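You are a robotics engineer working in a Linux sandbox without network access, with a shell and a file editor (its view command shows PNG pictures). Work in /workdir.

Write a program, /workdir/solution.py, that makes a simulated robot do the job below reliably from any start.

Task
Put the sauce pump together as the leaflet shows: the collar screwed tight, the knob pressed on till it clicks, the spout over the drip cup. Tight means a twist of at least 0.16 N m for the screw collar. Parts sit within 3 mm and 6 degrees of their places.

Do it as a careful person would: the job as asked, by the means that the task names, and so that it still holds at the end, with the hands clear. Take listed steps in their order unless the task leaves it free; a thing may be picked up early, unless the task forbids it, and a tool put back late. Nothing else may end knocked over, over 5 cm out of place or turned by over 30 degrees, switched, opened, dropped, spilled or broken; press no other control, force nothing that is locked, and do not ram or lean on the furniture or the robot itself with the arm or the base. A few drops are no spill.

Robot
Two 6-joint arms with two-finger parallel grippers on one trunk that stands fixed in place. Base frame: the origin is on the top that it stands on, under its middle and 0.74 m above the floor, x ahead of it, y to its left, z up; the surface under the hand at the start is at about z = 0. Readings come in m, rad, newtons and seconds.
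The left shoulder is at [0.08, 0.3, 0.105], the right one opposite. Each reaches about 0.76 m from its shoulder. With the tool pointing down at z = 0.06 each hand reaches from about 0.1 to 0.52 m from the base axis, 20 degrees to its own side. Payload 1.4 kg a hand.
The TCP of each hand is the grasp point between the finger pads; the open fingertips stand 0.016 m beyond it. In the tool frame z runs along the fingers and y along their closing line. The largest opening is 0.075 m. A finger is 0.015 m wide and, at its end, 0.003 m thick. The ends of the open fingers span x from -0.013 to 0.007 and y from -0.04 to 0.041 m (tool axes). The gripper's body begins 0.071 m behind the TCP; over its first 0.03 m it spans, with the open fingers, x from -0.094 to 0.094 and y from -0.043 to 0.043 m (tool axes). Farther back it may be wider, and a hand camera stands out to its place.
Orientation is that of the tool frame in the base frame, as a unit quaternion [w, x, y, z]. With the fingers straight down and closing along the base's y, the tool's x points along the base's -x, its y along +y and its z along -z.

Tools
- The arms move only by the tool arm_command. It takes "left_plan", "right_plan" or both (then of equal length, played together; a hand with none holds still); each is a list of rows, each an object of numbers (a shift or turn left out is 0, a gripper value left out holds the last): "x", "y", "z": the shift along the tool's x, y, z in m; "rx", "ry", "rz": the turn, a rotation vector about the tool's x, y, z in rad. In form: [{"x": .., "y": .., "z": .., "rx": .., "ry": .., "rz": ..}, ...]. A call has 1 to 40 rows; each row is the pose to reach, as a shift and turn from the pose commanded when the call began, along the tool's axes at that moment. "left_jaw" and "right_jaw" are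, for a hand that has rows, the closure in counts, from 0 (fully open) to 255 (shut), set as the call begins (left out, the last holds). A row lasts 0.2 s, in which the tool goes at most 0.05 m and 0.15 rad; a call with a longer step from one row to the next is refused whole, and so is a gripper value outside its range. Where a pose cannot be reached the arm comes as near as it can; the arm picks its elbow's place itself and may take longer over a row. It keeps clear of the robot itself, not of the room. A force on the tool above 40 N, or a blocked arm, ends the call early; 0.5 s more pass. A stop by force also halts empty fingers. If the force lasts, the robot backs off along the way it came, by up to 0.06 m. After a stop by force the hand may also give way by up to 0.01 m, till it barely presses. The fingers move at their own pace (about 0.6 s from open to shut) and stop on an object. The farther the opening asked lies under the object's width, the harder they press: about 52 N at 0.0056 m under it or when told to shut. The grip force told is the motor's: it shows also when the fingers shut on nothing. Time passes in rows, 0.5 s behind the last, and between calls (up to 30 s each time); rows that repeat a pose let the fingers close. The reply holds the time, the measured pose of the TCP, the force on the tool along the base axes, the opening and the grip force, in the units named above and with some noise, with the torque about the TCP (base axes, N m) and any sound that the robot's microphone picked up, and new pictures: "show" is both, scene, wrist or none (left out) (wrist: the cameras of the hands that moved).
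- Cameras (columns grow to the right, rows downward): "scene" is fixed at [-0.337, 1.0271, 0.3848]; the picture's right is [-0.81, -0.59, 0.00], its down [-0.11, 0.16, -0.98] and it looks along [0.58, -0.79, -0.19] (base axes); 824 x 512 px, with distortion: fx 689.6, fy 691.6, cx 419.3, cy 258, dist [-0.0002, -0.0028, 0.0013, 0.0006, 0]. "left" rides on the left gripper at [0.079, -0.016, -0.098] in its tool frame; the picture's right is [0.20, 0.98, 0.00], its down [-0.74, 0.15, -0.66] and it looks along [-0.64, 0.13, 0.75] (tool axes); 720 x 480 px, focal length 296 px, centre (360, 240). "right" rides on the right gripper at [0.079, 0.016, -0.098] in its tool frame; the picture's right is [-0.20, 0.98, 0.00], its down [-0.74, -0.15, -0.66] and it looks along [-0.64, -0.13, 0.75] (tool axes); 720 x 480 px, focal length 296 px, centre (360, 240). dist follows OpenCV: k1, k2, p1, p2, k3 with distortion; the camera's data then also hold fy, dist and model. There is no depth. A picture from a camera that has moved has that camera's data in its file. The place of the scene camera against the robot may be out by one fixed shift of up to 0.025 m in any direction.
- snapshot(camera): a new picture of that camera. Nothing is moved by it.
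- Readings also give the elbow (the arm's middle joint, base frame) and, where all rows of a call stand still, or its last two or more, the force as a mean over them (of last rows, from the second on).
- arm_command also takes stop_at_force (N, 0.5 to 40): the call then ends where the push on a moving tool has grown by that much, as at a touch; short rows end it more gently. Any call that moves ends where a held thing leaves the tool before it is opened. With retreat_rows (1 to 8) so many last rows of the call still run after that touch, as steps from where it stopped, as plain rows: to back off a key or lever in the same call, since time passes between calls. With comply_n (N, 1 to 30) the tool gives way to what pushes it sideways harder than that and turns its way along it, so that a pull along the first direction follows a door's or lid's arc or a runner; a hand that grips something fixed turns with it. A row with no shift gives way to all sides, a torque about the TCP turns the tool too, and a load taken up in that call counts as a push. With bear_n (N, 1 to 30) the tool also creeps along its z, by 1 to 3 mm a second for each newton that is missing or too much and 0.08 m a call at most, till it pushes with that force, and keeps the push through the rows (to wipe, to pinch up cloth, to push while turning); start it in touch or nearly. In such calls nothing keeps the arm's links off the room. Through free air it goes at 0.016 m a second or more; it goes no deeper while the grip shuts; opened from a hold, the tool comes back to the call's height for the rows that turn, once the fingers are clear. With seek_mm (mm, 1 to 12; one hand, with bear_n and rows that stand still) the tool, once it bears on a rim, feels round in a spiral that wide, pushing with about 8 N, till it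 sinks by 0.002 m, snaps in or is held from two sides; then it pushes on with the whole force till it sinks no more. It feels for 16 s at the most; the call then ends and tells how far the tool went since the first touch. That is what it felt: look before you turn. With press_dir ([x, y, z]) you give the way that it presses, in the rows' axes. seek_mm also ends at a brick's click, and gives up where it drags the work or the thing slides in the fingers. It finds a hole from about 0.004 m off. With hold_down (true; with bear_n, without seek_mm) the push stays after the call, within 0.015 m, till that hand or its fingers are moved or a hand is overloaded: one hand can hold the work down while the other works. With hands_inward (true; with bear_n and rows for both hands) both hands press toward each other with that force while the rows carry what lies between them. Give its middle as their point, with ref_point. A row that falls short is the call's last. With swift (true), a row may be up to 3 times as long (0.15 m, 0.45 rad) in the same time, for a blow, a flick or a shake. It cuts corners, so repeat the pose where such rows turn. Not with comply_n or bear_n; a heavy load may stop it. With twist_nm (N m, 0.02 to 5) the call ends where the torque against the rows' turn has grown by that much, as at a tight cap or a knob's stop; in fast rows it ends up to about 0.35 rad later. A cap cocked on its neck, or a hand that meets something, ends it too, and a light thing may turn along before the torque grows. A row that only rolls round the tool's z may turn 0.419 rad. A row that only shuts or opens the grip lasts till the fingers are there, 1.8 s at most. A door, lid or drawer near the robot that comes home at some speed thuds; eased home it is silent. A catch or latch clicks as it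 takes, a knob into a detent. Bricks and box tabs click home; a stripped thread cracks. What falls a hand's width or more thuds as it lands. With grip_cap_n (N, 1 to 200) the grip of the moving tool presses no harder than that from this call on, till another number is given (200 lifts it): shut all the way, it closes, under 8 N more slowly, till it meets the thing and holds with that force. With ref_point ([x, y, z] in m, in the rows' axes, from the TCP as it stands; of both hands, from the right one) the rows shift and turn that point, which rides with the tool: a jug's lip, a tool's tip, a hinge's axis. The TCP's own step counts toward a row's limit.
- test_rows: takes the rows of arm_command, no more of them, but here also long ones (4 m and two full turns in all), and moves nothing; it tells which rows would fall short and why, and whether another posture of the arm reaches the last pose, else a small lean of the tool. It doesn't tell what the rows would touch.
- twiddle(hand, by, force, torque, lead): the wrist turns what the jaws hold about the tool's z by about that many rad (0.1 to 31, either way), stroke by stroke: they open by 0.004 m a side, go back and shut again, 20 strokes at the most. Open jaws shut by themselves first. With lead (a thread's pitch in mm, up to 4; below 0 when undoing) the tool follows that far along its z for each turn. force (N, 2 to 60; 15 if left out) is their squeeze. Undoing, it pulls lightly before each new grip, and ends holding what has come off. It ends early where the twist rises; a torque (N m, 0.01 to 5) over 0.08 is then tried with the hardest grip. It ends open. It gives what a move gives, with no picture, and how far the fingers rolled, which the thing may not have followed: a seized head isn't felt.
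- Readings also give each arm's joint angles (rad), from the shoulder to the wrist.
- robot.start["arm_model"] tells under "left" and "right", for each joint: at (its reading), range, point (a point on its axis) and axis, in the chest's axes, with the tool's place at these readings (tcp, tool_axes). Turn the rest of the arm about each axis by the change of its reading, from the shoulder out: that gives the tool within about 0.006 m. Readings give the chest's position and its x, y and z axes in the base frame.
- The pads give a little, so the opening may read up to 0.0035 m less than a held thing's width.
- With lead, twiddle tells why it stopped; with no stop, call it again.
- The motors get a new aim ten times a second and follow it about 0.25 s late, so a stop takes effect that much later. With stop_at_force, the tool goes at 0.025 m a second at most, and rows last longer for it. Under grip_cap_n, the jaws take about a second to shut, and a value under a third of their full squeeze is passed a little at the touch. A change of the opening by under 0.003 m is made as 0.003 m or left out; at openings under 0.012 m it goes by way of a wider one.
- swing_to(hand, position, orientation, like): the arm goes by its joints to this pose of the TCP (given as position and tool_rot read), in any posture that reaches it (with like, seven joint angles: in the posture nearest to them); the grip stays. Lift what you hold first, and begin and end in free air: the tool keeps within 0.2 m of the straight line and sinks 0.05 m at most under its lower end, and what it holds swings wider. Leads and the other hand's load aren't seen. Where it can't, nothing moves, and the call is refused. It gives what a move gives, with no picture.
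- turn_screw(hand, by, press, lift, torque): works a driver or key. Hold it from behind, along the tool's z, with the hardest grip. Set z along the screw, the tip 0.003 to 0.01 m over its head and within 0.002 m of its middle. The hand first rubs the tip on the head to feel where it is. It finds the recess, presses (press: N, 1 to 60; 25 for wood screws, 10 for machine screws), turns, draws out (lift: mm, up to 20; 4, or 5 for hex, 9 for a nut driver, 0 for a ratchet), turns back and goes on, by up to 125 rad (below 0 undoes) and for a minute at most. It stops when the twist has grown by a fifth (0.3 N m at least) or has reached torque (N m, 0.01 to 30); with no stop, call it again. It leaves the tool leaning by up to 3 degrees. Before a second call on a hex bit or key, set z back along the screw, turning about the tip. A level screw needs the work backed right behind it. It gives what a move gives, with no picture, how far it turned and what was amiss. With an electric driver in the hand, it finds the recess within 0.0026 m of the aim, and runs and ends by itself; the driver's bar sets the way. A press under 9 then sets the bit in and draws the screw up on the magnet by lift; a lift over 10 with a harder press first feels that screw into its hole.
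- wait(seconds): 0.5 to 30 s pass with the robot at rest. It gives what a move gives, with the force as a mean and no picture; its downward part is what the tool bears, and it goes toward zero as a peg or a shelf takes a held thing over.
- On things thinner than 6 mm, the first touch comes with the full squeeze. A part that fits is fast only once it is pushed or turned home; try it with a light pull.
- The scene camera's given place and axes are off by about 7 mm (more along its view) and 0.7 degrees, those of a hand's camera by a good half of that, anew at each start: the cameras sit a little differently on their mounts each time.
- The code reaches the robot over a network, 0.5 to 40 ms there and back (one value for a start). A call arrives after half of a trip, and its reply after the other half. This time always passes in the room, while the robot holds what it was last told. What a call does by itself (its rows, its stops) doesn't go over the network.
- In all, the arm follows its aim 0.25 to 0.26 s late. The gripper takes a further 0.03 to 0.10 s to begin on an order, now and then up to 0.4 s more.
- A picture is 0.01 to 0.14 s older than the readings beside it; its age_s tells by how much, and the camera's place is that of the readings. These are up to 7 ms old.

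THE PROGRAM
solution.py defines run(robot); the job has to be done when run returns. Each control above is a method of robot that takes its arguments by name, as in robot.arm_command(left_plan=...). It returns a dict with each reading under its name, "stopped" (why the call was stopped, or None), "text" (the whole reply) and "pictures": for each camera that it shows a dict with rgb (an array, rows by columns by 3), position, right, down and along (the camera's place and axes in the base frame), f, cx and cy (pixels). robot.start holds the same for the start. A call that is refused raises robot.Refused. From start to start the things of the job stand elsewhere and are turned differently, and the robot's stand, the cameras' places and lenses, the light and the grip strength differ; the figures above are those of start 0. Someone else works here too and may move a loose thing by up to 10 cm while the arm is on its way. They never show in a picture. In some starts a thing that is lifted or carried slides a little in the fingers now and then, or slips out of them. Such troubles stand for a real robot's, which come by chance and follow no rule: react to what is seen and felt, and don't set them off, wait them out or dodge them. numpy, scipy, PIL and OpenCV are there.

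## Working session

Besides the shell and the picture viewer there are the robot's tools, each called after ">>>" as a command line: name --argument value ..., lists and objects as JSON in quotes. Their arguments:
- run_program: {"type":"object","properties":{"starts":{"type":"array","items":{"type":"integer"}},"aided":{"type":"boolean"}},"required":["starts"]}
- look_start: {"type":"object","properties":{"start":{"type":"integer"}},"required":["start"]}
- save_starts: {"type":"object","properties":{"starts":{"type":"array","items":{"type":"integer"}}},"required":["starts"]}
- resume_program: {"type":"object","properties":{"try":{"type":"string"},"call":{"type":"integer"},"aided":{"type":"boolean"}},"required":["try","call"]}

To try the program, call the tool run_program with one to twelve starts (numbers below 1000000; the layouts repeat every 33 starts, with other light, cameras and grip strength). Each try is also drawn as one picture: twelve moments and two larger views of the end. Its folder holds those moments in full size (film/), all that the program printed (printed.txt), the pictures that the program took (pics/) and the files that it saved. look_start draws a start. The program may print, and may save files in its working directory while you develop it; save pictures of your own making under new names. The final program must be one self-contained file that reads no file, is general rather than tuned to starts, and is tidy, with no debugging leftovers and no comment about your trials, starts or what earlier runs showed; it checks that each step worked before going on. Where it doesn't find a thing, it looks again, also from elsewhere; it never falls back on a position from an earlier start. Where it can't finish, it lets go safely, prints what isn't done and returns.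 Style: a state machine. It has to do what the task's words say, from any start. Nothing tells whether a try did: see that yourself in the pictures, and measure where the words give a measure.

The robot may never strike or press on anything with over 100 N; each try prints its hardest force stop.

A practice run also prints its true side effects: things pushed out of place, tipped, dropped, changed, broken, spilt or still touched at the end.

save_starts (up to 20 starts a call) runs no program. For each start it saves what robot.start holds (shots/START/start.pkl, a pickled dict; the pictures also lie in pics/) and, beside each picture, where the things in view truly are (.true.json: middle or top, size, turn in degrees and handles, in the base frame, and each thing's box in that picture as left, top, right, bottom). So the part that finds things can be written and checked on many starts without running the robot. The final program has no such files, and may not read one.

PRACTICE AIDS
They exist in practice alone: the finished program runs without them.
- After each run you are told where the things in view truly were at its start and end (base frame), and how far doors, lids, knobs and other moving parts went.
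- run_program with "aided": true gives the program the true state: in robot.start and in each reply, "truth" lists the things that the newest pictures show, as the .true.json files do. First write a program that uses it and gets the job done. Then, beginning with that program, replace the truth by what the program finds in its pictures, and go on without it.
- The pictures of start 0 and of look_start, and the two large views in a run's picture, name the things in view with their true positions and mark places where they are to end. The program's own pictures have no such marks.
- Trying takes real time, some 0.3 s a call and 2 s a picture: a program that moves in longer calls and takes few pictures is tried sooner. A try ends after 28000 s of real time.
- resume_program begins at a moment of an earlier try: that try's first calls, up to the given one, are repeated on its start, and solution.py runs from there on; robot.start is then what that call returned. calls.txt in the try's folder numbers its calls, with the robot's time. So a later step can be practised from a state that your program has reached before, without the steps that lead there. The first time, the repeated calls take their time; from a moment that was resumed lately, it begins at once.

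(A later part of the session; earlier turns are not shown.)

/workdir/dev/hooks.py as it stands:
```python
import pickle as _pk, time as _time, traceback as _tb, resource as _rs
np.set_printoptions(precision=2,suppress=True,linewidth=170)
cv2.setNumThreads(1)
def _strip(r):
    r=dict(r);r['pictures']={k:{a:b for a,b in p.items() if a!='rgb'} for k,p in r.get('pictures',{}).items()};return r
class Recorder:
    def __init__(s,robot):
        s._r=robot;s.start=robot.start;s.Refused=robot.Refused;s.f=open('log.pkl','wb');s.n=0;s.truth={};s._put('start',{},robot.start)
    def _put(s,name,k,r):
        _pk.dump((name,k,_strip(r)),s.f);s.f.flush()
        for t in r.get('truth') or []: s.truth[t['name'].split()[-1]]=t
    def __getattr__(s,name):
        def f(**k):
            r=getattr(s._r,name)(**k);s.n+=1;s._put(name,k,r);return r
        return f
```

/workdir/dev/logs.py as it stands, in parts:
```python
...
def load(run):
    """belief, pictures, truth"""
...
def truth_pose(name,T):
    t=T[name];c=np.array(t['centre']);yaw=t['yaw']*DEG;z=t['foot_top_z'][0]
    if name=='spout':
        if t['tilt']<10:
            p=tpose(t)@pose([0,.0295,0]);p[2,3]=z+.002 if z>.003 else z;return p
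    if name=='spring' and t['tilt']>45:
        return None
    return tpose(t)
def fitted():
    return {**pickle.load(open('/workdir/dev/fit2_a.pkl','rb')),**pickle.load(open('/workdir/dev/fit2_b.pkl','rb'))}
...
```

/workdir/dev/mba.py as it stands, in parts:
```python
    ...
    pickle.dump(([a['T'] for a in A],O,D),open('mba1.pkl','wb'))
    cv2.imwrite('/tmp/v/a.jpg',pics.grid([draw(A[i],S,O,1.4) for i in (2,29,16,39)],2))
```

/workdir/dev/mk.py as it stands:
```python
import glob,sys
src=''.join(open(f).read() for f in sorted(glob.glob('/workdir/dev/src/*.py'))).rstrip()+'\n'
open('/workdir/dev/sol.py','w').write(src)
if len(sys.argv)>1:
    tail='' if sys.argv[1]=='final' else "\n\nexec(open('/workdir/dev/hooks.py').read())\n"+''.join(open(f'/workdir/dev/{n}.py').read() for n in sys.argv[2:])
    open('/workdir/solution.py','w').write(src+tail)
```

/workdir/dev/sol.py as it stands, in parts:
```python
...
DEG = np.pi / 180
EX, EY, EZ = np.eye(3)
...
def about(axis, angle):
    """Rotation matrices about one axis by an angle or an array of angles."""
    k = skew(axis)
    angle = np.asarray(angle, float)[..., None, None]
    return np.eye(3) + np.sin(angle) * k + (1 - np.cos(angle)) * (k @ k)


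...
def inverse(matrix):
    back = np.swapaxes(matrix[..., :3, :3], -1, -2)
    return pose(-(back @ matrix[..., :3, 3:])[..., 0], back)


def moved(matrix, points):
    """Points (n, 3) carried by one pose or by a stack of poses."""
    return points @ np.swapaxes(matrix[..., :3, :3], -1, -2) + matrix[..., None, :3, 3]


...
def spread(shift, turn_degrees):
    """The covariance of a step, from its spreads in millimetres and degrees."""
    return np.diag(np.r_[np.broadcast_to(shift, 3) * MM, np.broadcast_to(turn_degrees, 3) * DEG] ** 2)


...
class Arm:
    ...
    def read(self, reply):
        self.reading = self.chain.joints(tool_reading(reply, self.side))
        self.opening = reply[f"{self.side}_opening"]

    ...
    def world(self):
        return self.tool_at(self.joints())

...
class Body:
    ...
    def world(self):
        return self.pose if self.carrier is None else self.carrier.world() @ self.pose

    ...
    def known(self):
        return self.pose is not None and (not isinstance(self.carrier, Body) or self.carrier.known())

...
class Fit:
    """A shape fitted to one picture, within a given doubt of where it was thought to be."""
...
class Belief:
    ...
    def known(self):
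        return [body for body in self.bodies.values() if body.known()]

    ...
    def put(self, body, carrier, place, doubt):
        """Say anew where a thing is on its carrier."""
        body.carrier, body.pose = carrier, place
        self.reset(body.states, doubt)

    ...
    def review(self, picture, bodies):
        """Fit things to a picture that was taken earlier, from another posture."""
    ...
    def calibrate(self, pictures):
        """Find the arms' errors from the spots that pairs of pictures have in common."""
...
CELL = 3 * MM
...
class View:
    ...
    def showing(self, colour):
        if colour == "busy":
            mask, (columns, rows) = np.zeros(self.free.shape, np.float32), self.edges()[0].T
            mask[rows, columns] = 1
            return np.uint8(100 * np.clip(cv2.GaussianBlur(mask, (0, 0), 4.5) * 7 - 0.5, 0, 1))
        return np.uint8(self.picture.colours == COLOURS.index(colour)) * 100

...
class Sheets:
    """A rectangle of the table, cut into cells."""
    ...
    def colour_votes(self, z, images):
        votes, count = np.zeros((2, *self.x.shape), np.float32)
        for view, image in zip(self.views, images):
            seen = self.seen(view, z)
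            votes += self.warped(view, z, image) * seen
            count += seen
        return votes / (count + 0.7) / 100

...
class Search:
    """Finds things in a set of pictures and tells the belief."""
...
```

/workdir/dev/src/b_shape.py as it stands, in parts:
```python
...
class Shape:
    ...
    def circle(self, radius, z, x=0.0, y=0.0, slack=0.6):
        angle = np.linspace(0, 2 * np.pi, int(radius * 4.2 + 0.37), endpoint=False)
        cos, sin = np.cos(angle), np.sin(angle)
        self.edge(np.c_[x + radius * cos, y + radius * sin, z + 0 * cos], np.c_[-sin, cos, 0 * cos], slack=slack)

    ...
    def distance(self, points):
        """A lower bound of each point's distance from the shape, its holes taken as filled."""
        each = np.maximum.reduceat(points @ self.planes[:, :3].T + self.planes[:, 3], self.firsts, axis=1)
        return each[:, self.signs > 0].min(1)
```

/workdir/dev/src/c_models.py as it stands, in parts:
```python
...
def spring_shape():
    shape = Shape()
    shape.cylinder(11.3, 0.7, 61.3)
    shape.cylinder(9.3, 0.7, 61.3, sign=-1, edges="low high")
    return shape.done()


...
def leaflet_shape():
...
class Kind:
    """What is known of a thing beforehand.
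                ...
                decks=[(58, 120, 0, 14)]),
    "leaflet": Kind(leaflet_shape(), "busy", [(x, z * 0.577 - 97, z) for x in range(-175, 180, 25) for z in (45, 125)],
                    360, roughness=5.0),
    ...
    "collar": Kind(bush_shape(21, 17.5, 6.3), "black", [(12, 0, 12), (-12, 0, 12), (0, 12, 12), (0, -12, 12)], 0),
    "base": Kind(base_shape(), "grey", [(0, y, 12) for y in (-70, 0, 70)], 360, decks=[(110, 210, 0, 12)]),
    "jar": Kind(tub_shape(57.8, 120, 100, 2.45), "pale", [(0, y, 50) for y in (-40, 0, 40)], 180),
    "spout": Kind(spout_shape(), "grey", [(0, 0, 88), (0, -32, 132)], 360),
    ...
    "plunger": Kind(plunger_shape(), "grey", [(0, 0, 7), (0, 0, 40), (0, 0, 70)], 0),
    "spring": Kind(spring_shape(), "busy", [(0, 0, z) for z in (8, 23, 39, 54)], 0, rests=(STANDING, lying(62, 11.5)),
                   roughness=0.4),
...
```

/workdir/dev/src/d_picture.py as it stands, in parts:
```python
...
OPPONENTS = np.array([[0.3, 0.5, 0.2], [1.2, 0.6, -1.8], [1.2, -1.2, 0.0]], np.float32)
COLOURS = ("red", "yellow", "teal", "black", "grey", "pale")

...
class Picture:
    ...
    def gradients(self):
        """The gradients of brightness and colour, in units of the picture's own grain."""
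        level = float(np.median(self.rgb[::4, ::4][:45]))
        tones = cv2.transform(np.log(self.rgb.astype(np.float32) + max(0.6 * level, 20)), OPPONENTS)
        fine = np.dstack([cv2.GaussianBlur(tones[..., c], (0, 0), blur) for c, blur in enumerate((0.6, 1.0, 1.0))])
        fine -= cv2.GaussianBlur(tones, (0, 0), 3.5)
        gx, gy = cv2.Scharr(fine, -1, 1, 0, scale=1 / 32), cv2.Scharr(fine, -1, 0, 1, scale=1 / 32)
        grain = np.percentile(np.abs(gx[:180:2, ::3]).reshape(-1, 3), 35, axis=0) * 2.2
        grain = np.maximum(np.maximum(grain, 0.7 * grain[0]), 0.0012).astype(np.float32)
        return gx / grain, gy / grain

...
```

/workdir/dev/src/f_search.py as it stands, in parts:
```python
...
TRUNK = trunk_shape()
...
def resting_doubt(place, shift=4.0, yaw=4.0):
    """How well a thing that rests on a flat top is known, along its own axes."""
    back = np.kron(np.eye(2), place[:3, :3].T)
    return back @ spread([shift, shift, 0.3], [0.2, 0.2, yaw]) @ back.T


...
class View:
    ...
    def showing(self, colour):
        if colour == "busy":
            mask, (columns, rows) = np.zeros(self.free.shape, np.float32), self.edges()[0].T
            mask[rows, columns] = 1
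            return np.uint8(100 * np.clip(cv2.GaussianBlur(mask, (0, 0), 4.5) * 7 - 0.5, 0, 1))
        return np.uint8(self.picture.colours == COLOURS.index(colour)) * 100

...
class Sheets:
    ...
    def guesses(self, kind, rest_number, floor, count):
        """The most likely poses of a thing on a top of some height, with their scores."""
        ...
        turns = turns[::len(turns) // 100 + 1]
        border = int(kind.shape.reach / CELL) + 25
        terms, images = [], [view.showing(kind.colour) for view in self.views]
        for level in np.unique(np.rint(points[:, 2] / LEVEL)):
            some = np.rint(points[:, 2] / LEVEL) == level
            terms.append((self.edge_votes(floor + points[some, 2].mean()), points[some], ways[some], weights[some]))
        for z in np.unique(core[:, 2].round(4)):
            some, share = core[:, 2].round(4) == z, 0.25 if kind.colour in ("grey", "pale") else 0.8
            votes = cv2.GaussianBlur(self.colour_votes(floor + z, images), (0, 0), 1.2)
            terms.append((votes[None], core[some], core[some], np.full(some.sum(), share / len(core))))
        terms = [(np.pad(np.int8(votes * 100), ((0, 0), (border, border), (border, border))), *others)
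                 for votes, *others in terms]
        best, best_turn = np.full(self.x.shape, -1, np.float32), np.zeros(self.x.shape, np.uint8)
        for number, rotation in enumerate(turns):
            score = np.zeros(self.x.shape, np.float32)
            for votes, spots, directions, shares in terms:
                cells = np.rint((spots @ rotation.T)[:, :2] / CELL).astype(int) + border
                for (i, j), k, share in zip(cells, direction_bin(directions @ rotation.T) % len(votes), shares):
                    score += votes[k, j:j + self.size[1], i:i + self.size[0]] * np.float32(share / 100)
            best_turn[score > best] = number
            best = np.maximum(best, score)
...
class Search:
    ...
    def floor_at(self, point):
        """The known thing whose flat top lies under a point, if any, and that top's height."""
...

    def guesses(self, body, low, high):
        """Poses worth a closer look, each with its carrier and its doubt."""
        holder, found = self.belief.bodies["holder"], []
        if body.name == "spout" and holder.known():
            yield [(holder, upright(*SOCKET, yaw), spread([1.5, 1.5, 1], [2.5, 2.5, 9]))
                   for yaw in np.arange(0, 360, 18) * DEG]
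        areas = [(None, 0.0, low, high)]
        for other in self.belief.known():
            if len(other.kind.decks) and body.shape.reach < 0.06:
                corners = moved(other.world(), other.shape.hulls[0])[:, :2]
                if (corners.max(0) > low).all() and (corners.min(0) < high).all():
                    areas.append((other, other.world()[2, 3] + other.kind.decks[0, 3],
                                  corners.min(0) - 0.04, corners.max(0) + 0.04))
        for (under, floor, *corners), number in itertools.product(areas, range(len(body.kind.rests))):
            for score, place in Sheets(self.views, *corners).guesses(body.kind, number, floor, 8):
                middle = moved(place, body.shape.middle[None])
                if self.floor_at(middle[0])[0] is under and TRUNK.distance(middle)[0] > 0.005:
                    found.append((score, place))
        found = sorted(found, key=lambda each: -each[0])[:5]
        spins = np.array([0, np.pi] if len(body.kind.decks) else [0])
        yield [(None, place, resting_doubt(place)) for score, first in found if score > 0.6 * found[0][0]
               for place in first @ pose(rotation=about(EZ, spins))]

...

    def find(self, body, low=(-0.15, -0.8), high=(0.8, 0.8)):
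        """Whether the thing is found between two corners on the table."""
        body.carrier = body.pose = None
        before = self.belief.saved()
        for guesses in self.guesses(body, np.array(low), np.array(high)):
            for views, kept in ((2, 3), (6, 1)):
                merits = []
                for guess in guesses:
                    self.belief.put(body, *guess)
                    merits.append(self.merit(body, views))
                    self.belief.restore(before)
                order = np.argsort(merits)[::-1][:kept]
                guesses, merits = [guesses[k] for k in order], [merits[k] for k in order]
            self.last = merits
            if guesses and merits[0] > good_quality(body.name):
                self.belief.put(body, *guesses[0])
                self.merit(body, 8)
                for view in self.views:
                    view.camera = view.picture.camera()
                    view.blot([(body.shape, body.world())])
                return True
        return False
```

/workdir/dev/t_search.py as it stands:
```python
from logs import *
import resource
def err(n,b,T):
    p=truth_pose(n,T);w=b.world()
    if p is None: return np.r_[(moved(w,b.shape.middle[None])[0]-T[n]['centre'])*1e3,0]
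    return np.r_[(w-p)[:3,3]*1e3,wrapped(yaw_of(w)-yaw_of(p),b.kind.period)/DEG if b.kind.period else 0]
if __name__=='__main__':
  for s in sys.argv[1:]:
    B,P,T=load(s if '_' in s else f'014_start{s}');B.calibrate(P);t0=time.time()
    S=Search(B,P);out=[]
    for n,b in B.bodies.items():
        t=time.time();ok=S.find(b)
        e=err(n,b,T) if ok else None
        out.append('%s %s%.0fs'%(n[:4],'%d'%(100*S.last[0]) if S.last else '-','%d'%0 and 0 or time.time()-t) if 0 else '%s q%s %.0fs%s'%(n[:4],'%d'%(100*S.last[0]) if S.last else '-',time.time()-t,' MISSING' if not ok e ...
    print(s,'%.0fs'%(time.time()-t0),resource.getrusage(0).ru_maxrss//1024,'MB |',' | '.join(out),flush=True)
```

```bash
cd /workdir/dev; cat > t_bias.py <<'EOF'
from logs import *
F=fitted();R={}
for s in F:
    B,P,T=load(f'014_start{s}')
    for n,b in B.bodies.items(): b.pose=truth_pose(n,T) if n not in('leaflet','spout') else F[s]['poses'][n]
    if s==0: print(P[0].focal,P[0].centre,P[20].focal)
    for p,c in zip(P,F[s]['cams']):
        for b in B.known():
            w=b.pose;sight=b.shape.middle-(inverse(w)@c)[:3,3];d=np.linalg.norm(sight)
            D=spread(1.5,.15);D[:3,:3]+=.03**2*np.outer(sight,sight)
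            f=Fit(p,c,b.shape,w,[(o.shape,o.pose) for o in B.known() if o is not b],D)
            if f.count>25 and f.quality>.3 and d<.5: R.setdefault(b.name,[]).append((f.step[:3]@sight/d/d*100,*(f.step[:3]-(f.step[:3]@sight)*sight/d/d)*1e3,d))
for n,v in R.items(): v=np.array(v);print('%-8s'%n,len(v),'depth%% %.2f sd %.2f'%(np.median(v[:,0]),v[:,0].std()),'lateral',np.median(v[:,1:4],0),'near %.2f far %.2f'%(np.median(v[v[:,4]<.33,0]),np.median(v[v[:,4]>.33,0])))
EOF
OMP_NUM_THREADS=1 python t_bias.py
```

```text
295.5 [359.5 239.5] 295.5
lid      84 depth% 0.42 sd 0.53 lateral [ 0.13  0.13 -0.13] near 0.20 far 0.50
jar      96 depth% 0.13 sd 0.69 lateral [-0.53  0.03  0.34] near 0.27 far 0.08
base     127 depth% 0.30 sd 0.83 lateral [-0.05  0.01  0.04] near 0.39 far 0.30
barrel   80 depth% 1.12 sd 0.68 lateral [-0.13 -0.15  0.19] near 0.71 far 1.29
knob     46 depth% 2.08 sd 1.26 lateral [-0.2  -0.2   0.07] near 1.12 far 2.19
plunger  62 depth% 0.88 sd 1.30 lateral [ 0.21 -0.32  0.1 ] near -0.20 far 1.29
cup      56 depth% 1.05 sd 1.61 lateral [-0.13  0.02  0.21] near -0.69 far 1.59
holder   86 depth% 0.25 sd 0.37 lateral [0.64 0.27 0.25] near -0.01 far 0.25
leaflet  50 depth% -0.06 sd 0.58 lateral [-0.03 -0.06 -0.14] near nan far -0.06
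ring     56 depth% 2.73 sd 1.58 lateral [ 0.18 -0.08  0.31] near 0.45 far 3.00
spout    54 depth% 1.37 sd 0.95 lateral [-0.07  0.17  0.16] near 1.05 far 1.54
collar   69 depth% 1.45 sd 1.18 lateral [-0.18  0.03 -0.06] near 0.72 far 1.68
spring   52 depth% 2.31 sd 1.15 lateral [-0.17 -0.28  0.05] near 4.69 far 2.29
ball     9 depth% 2.45 sd 1.14 lateral [-0.05 -0.    0.17] near 2.45 far 2.33
numpy/_core/fromnumeric.py:3860: RuntimeWarning: Mean of empty slice.
  return _methods._mean(a, axis=axis, dtype=dtype,
numpy/_core/_methods.py:144: RuntimeWarning: invalid value encountered in scalar divide
  ret = ret.dtype.type(ret / rcount)
```

```bash
cd /workdir/dev; python - <<'EOF'
p='src/d_picture.py';s=open(p).read()
a=s.index('        level = float(np.median');b=s.index('        grain = np.percentile')
s=s[:a]+'''        level = np.maximum(np.median(self.rgb[:180:4, ::4].reshape(-1, 3), axis=0), 30).astype(np.float32)
        tones = cv2.transform((self.rgb / level) ** np.float32(GAMMA), OPPONENTS / GAMMA)
        fine = np.dstack([cv2.GaussianBlur(tones[..., c], (0, 0), blur) for c, blur in enumerate((0.6, 1.0, 1.0))])
        fine -= cv2.GaussianBlur(tones, (0, 0), 3.5)
        around = cv2.blur(cv2.blur(tones[..., :1], (21, 21)), (21, 21))[..., None] * GAMMA + 0.6
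        gx, gy = (cv2.Scharr(fine, -1, dx, 1 - dx, scale=1 / 32) / around for dx in (1, 0))
'''+s[b:]
s=s.replace('COLOURS = (','import os;GAMMA=float(os.environ.get("G",1))\nCOLOURS = (')
open(p,'w').write(s)
EOF
python mk.py; export OMP_NUM_THREADS=1; G=1 python t_bias.py 2>/dev/null > /tmp/a.txt & G=1.7 python t_bias.py 2>/dev/null > /tmp/b.txt; wait; paste <(sort /tmp/a.txt | sed 's/lateral.*\]//') <(sort /tmp/b.txt| sed 's/lateral.*\]//')
```

```text
295.5 [359.5 239.5] 295.5	295.5 [359.5 239.5] 295.5
ball     9 depth% 2.02 sd 0.95  near 1.85 far 2.16	ball     8 depth% 0.65 sd 0.93  near 0.56 far 1.00
barrel   79 depth% 1.04 sd 0.63  near 0.57 far 1.24	barrel   77 depth% 1.04 sd 0.62  near 0.59 far 1.13
base     127 depth% 0.35 sd 0.83  near 0.31 far 0.35	base     125 depth% 0.46 sd 0.90  near 0.73 far 0.46
collar   69 depth% 1.05 sd 0.93  near 0.44 far 1.23	collar   68 depth% 0.57 sd 0.59  near 0.16 far 0.64
cup      51 depth% 1.05 sd 1.11  near -0.34 far 1.17	cup      45 depth% 0.21 sd 1.10  near -0.72 far 0.21
holder   85 depth% 0.36 sd 0.44  near 0.39 far 0.36	holder   86 depth% 0.37 sd 0.56  near 0.45 far 0.37
jar      96 depth% 0.15 sd 0.69  near 0.24 far 0.12	jar      95 depth% 0.16 sd 0.70  near 0.15 far 0.19
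knob     47 depth% 1.71 sd 1.17  near 0.90 far 1.80	knob     48 depth% 0.78 sd 1.00  near 0.21 far 0.80
leaflet  50 depth% 0.04 sd 0.65  near nan far 0.04	leaflet  48 depth% 0.14 sd 0.68  near nan far 0.14
lid      84 depth% 0.26 sd 0.51  near 0.07 far 0.28	lid      84 depth% 0.08 sd 0.51  near -0.25 far 0.11
plunger  62 depth% 0.65 sd 1.28  near -0.28 far 1.10	plunger  62 depth% 0.69 sd 1.38  near -0.21 far 1.27
ring     56 depth% 1.77 sd 1.22  near -0.29 far 1.93	ring     56 depth% 0.19 sd 0.66  near -0.84 far 0.34
spout    54 depth% 1.29 sd 1.04  near 0.77 far 1.47	spout    54 depth% 1.23 sd 0.96  near 0.69 far 1.39
spring   51 depth% 1.97 sd 1.18  near 4.85 far 1.96	spring   50 depth% 1.91 sd 1.15  near 1.53 far 1.93
```

```bash
cd /workdir/dev; python - <<'EOF'
p='src/d_picture.py';s=open(p).read()
s=s.replace('import os;GAMMA=float(os.environ.get("G",1))\n','')
s=s.replace("cv2.transform((self.rgb / level) ** np.float32(GAMMA), OPPONENTS / GAMMA)","cv2.transform((self.rgb / level) ** 2, OPPONENTS)")
s=s.replace("around = cv2.blur(cv2.blur(tones[..., :1], (21, 21)), (21, 21))[..., None] * GAMMA + 0.6","around = 3.2 * np.sqrt(cv2.blur(cv2.blur(tones[..., :1], (15, 15)), (15, 15))[..., None].clip(0) + 0.05)")
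s=s.replace('"""The gradients of brightness and colour, in units','"""The gradients of the light\'s strength and colour, in units')
open(p,'w').write(s)
p='src/f_search.py';s=open(p).read()
s=s.replace('''        spins = np.array([0, np.pi] if len(body.kind.decks) else [0])
        yield [(None, place, resting_doubt(place)) for score, first in found if score > 0.6 * found[0][0]
''','''        spins = np.arange(0, 90, 15) if body.name == "barrel" else np.array([0, 180] if len(body.kind.decks) else [0])
        yield [(None, place, resting_doubt(place)) for score, first in found if score > 0.6 * found[0][0]
''').replace("about(EZ, spins)","about(EZ, spins * DEG)")
s=s.replace('''    def find(self, body, low=(-0.15, -0.8), high=(0.8, 0.8)):
        """Whether the thing is found between two corners on the table."""
''','''    def find(self, body, middle, reach):
        """Whether the thing is found within some reach of a place on the table."""
        low, high = np.maximum(middle - reach, (-0.15, -0.85)), np.minimum(middle + reach, (0.8, 0.85))
''').replace("self.guesses(body, np.array(low), np.array(high))","self.guesses(body, low, high)")
open(p,'w').write(s)
p='src/c_models.py';s=open(p).read()
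a=s.index('    "base": Kind(');b=s.index('    "jar": Kind(');base=s[a:b];s=s[:a]+s[b:]
s=s.replace('    "leaflet": Kind(',base+'    "leaflet": Kind(')
open(p,'w').write(s)
s=open('t_search.py').read()
s=s.replace("ok=S.find(b)","ok=S.find(b,*((B.bodies['base'].world()[:2,3],.55) if B.bodies['base'].known() else (np.zeros(2),1)))").replace("np.abs(e).max()<4","np.abs(e).max()<6")
open('t_search.py','w').write(s)
EOF
python mk.py; export OMP_NUM_THREADS=1; python t_search.py 0 1 5 8 11 > /tmp/a.txt 2>&1 & python t_search.py 22 25 20 14 28 > /tmp/b.txt 2>&1; wait; cat /tmp/a.txt /tmp/b.txt | sed 's/ [0-9]s//g'
```

```text
0 32s 288 MB | hold q38 | lid q55 | base q39 | leaf q41 BAD[ 6.  0. -0.  0.] | knob q45 | ring q58 | ball q66 | cup q30 | coll q46 | jar q48 | spou q41 | barr q40 | plun q59 | spri q41 BAD[ 419. -330.    1.    0.]
1 32s 300 MB | hold q40 | lid q50 | base q37 | leaf q39 | knob q44 | ring q54 | ball q61 | cup q32 | coll q54 | jar q51 | spou q39 | barr q36 | plun q55 | spri q27 BAD[ 568. -447.   12.    0.]
5 27s 301 MB | hold q45 | lid q44 | base q33 | leaf q41 BAD[ 7. -2. -0. -1.] | knob q49 | ring q59 | ball q58 | cup q33 | coll q46 | jar q41 | spou q39 | barr q36 | plun q53 | spri q47
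8 31s 314 MB | hold q45 | lid q53 | base q36 | leaf q40 | knob q44 | ring q62 | ball q56 | cup q30 | coll q51 | jar q44 | spou q40 | barr q41 | plun q59 | spri q35 BAD[518. 570.  11.   0.]
11 31s 314 MB | hold q43 | lid q55 | base q33 | leaf q41 | knob q46 | ring q43 | ball q60 | cup q27 | coll q40 | jar q44 | spou q40 BAD[-0. -6. -1. -0.] | barr q31 | plun q59 | spri q40 BAD[-2. -7. -0.  0.]
22 33s 310 MB | hold q42 | lid q63 | base q42 | leaf q43 | knob q49 | ring q56 | ball q49 | cup q36 | coll q59 | jar q52 | spou q41 | barr q48 | plun q51 | spri q54
25 33s 310 MB | hold q38 | lid q49 | base q37 | leaf q40 | knob q44 | ring q58 | ball q53 | cup q43 | coll q42 | jar q39 | spou q37 | barr q35 | plun q60 | spri q27 BAD[ 291. -186.   12.    0.]
20 33s 310 MB | hold q39 | lid q59 | base q40 | leaf q42 | knob q43 | ring q53 | ball q58 | cup q34 | coll q54 | jar q45 | spou q43 | barr q44 | plun q63 | spri q35 BAD[ 543. -284.   12.    0.]
14 33s 330 MB | hold q44 | lid q53 | base q39 | leaf q43 BAD[ 5.  9. -0.  1.] | knob q44 | ring q65 | ball q54 | cup q28 | coll q60 | jar q44 | spou q45 | barr q43 BAD[ -1.   3.   0. -12.] | plun q54 | spri q42
28 32s 330 MB | hold q39 | lid q51 | base q37 | leaf q40 BAD[ 7.  8. -0.  1.] | knob q45 | ring q56 BAD[ 7. -1. -0.  0.] | ball q54 | cup q36 | coll q42 | jar q40 | spou q39 BAD[ 7. -1. -2.  0.] | barr q37 BAD[-1.  2. -0. -6.] | plun q58 | spri q32 BAD[295. 477.  11.   0.]
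```

```bash
cd /workdir/dev; cat > t_spr.py <<'EOF'
from logs import *
F=fitted();ims=[]
for s in (0,1,25,20,28,8):
    B,P,T=load(f'014_start{s}');B.calibrate(P)
    for n,b in B.bodies.items():
        if n!='spring': B.put(b,None,F[s]['poses'][n],spread(1,.3))
    for p in P[::2]: B.review(p,B.known())
    S=Search(B,P);b=B.bodies['spring'];c=np.array(T['spring']['centre']);print(s,c)
    sh=Sheets(S.views,(-.15,-.7),(.8,.7))
    for k in (0,1):
        print('   ',[('%.2f'%sc,(moved(p,b.shape.middle[None])[0,:2]*1e3).astype(int).tolist()) for sc,p in sh.guesses(b.kind,k,0,4)])
    v=sh.colour_votes(.012 if T['spring']['tilt']>45 else .03,[v.showing('busy') for v in S.views]);im=cv2.cvtColor(np.uint8(v*255),cv2.COLOR_GRAY2BGR);cv2.circle(im,tuple(((c[:2]-sh.low)/CELL).astype(int).tolist()),16,(0,0,255));ims.append(im)
cv2.imwrite('/tmp/v/a.jpg',np.vstack([np.hstack(ims[:3]),np.hstack(ims[3:])]),[1,90])
EOF
OMP_NUM_THREADS=1 python t_spr.py
```

```text
0 [ 0.34 -0.06  0.01]
    [('0.63', [711, -648]), ('0.51', [671, -621]), ('0.49', [791, -690]), ('0.49', [773, -354])]
    [('0.96', [711, -391]), ('0.93', [711, -354]), ('0.90', [711, -312]), ('0.87', [771, -550])]
1 [ 0.16 -0.05  0.03]
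    [('0.89', [158, -48]), ('0.59', [711, -648]), ('0.53', [731, -495]), ('0.53', [680, -630])]
    [('0.95', [713, -469]), ('0.94', [713, -391]), ('0.92', [713, -363]), ('0.90', [713, -307])]
25 [ 0.43 -0.03  0.03]
    [('0.55', [704, -646]), ('0.53', [731, -661]), ('0.49', [773, -681]), ('0.47', [428, -34])]
    [('0.89', [711, -331]), ('0.85', [711, -391]), ('0.84', [771, 527]), ('0.81', [638, -610])]
20 [ 0.19 -0.21  0.03]
    [('0.77', [186, -208]), ('0.59', [626, 694]), ('0.58', [582, 694]), ('0.56', [453, 694])]
    [('0.86', [711, -456]), ('0.85', [711, -564]), ('0.84', [711, -421]), ('0.84', [708, -405])]
28 [ 0.46 -0.33  0.03]
    [('0.71', [593, 691]), ('0.70', [324, 694]), ('0.70', [575, 691]), ('0.68', [620, 694])]
    [('1.25', [326, 658]), ('1.21', [582, 649]), ('1.21', [635, 671]), ('1.20', [578, 625])]
8 [ 0.24 -0.38  0.03]
    [('0.85', [239, -381]), ('0.56', [717, -652]), ('0.55', [693, 472]), ('0.54', [708, 479])]
    [('0.86', [693, 572]), ('0.86', [773, 226]), ('0.85', [771, 518]), ('0.85', [713, -541])]
```

View /tmp/v/a.jpg

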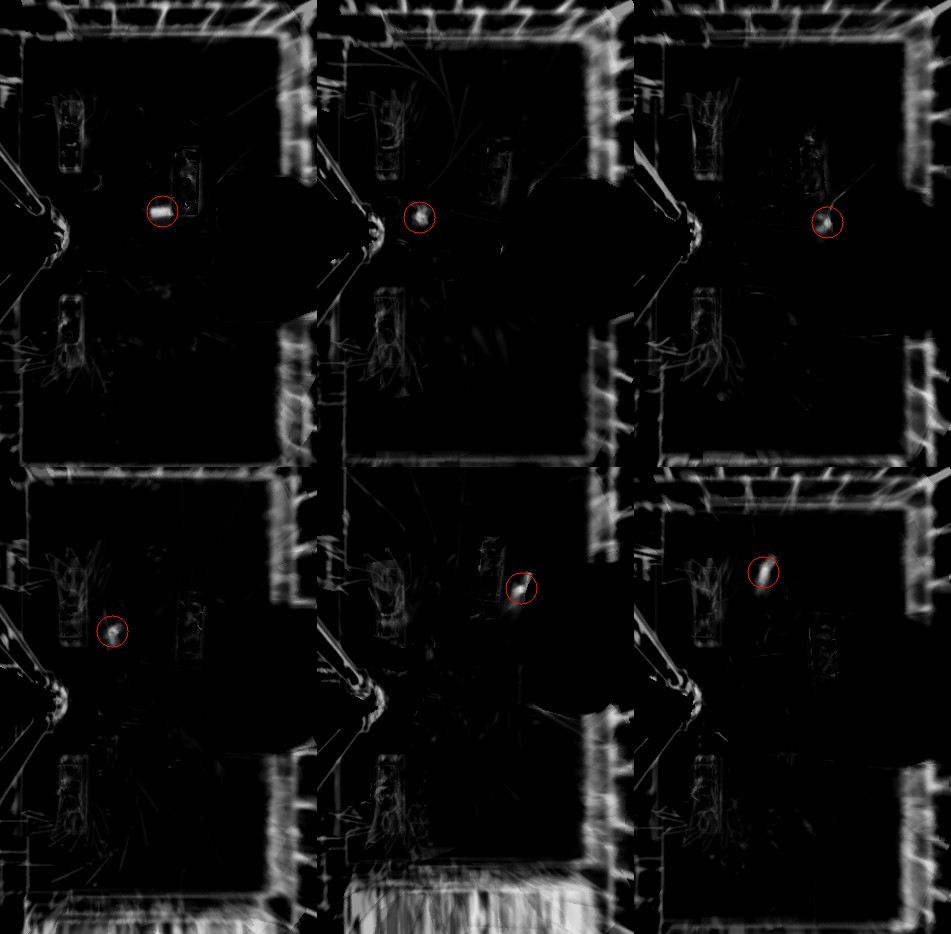

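```bash
cd /workdir/dev; python - <<'EOF'
p='src/f_search.py';s=open(p).read()
s=s.replace('''        if colour == "busy":''','''        if colour in ("printed", "wiry"):''')
s=s.replace('''            votes = cv2.GaussianBlur(self.colour_votes(floor + z, images), (0, 0), 1.2)
''','''            votes = cv2.GaussianBlur(self.colour_votes(floor + z, images), (0, 0), 1.2)
            if kind.colour == "wiry":
                _, labels, stats, _ = cv2.connectedComponentsWithStats(np.uint8(votes > 0.25))
                votes[(labels > 0) & (stats[labels, 2:4].max(2) * CELL > 5 * kind.shape.reach)] = -0.2
''')
s=s.replace('''                if self.floor_at(middle[0])[0] is under and TRUNK.distance(middle)[0] > 0.005:
''','''                if self.floor_at(middle[0])[0] is under and self.plausible(middle):
''')
s=s.replace('''    def guesses(self, body, low, high):''','''    def plausible(self, middle):
        """A thing is neither in the robot nor behind the leaflet."""
        leaflet = self.belief.bodies["leaflet"]
        behind = leaflet.known() and moved(inverse(leaflet.world()), middle)[0, 1] > 0.07
        feet = [np.linalg.norm((middle[0] - arm.chain.root)[:2]) for arm in self.belief.arms.values()]
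        return not behind and TRUNK.distance(middle)[0] > 0 and min(feet) > 0.05

    def guesses(self, body, low, high):''')
open(p,'w').write(s)
p='src/c_models.py';s=open(p).read()
s=s.replace('leaflet_shape(), "busy"','leaflet_shape(), "printed"').replace('spring_shape(), "busy"','spring_shape(), "wiry"')
open(p,'w').write(s)
EOF
python mk.py; export OMP_NUM_THREADS=1; python t_search.py 0 1 5 8 11 > /tmp/a.txt 2>&1 & python t_search.py 22 25 20 14 28 > /tmp/b.txt 2>&1; wait; cat /tmp/a.txt /tmp/b.txt | sed 's/ [0-9]s//g;s/|.*| plun/../'
```

```text
0 34s 269 MB .. q59 | spri q39
1 33s 300 MB .. q55 | spri q36
5 28s 301 MB .. q53 | spri q47
8 34s 313 MB .. q59 | spri q40
11 30s 313 MB .. q59 | spri q40 BAD[-2. -7. -0.  0.]
22 35s 316 MB .. q51 | spri q54
25 34s 316 MB .. q60 | spri q37
20 33s 316 MB .. q63 | spri q39
14 33s 329 MB .. q54 | spri q42
28 31s 329 MB .. q58 | spri q46 BAD[ 6.  1. -0.  0.]
```

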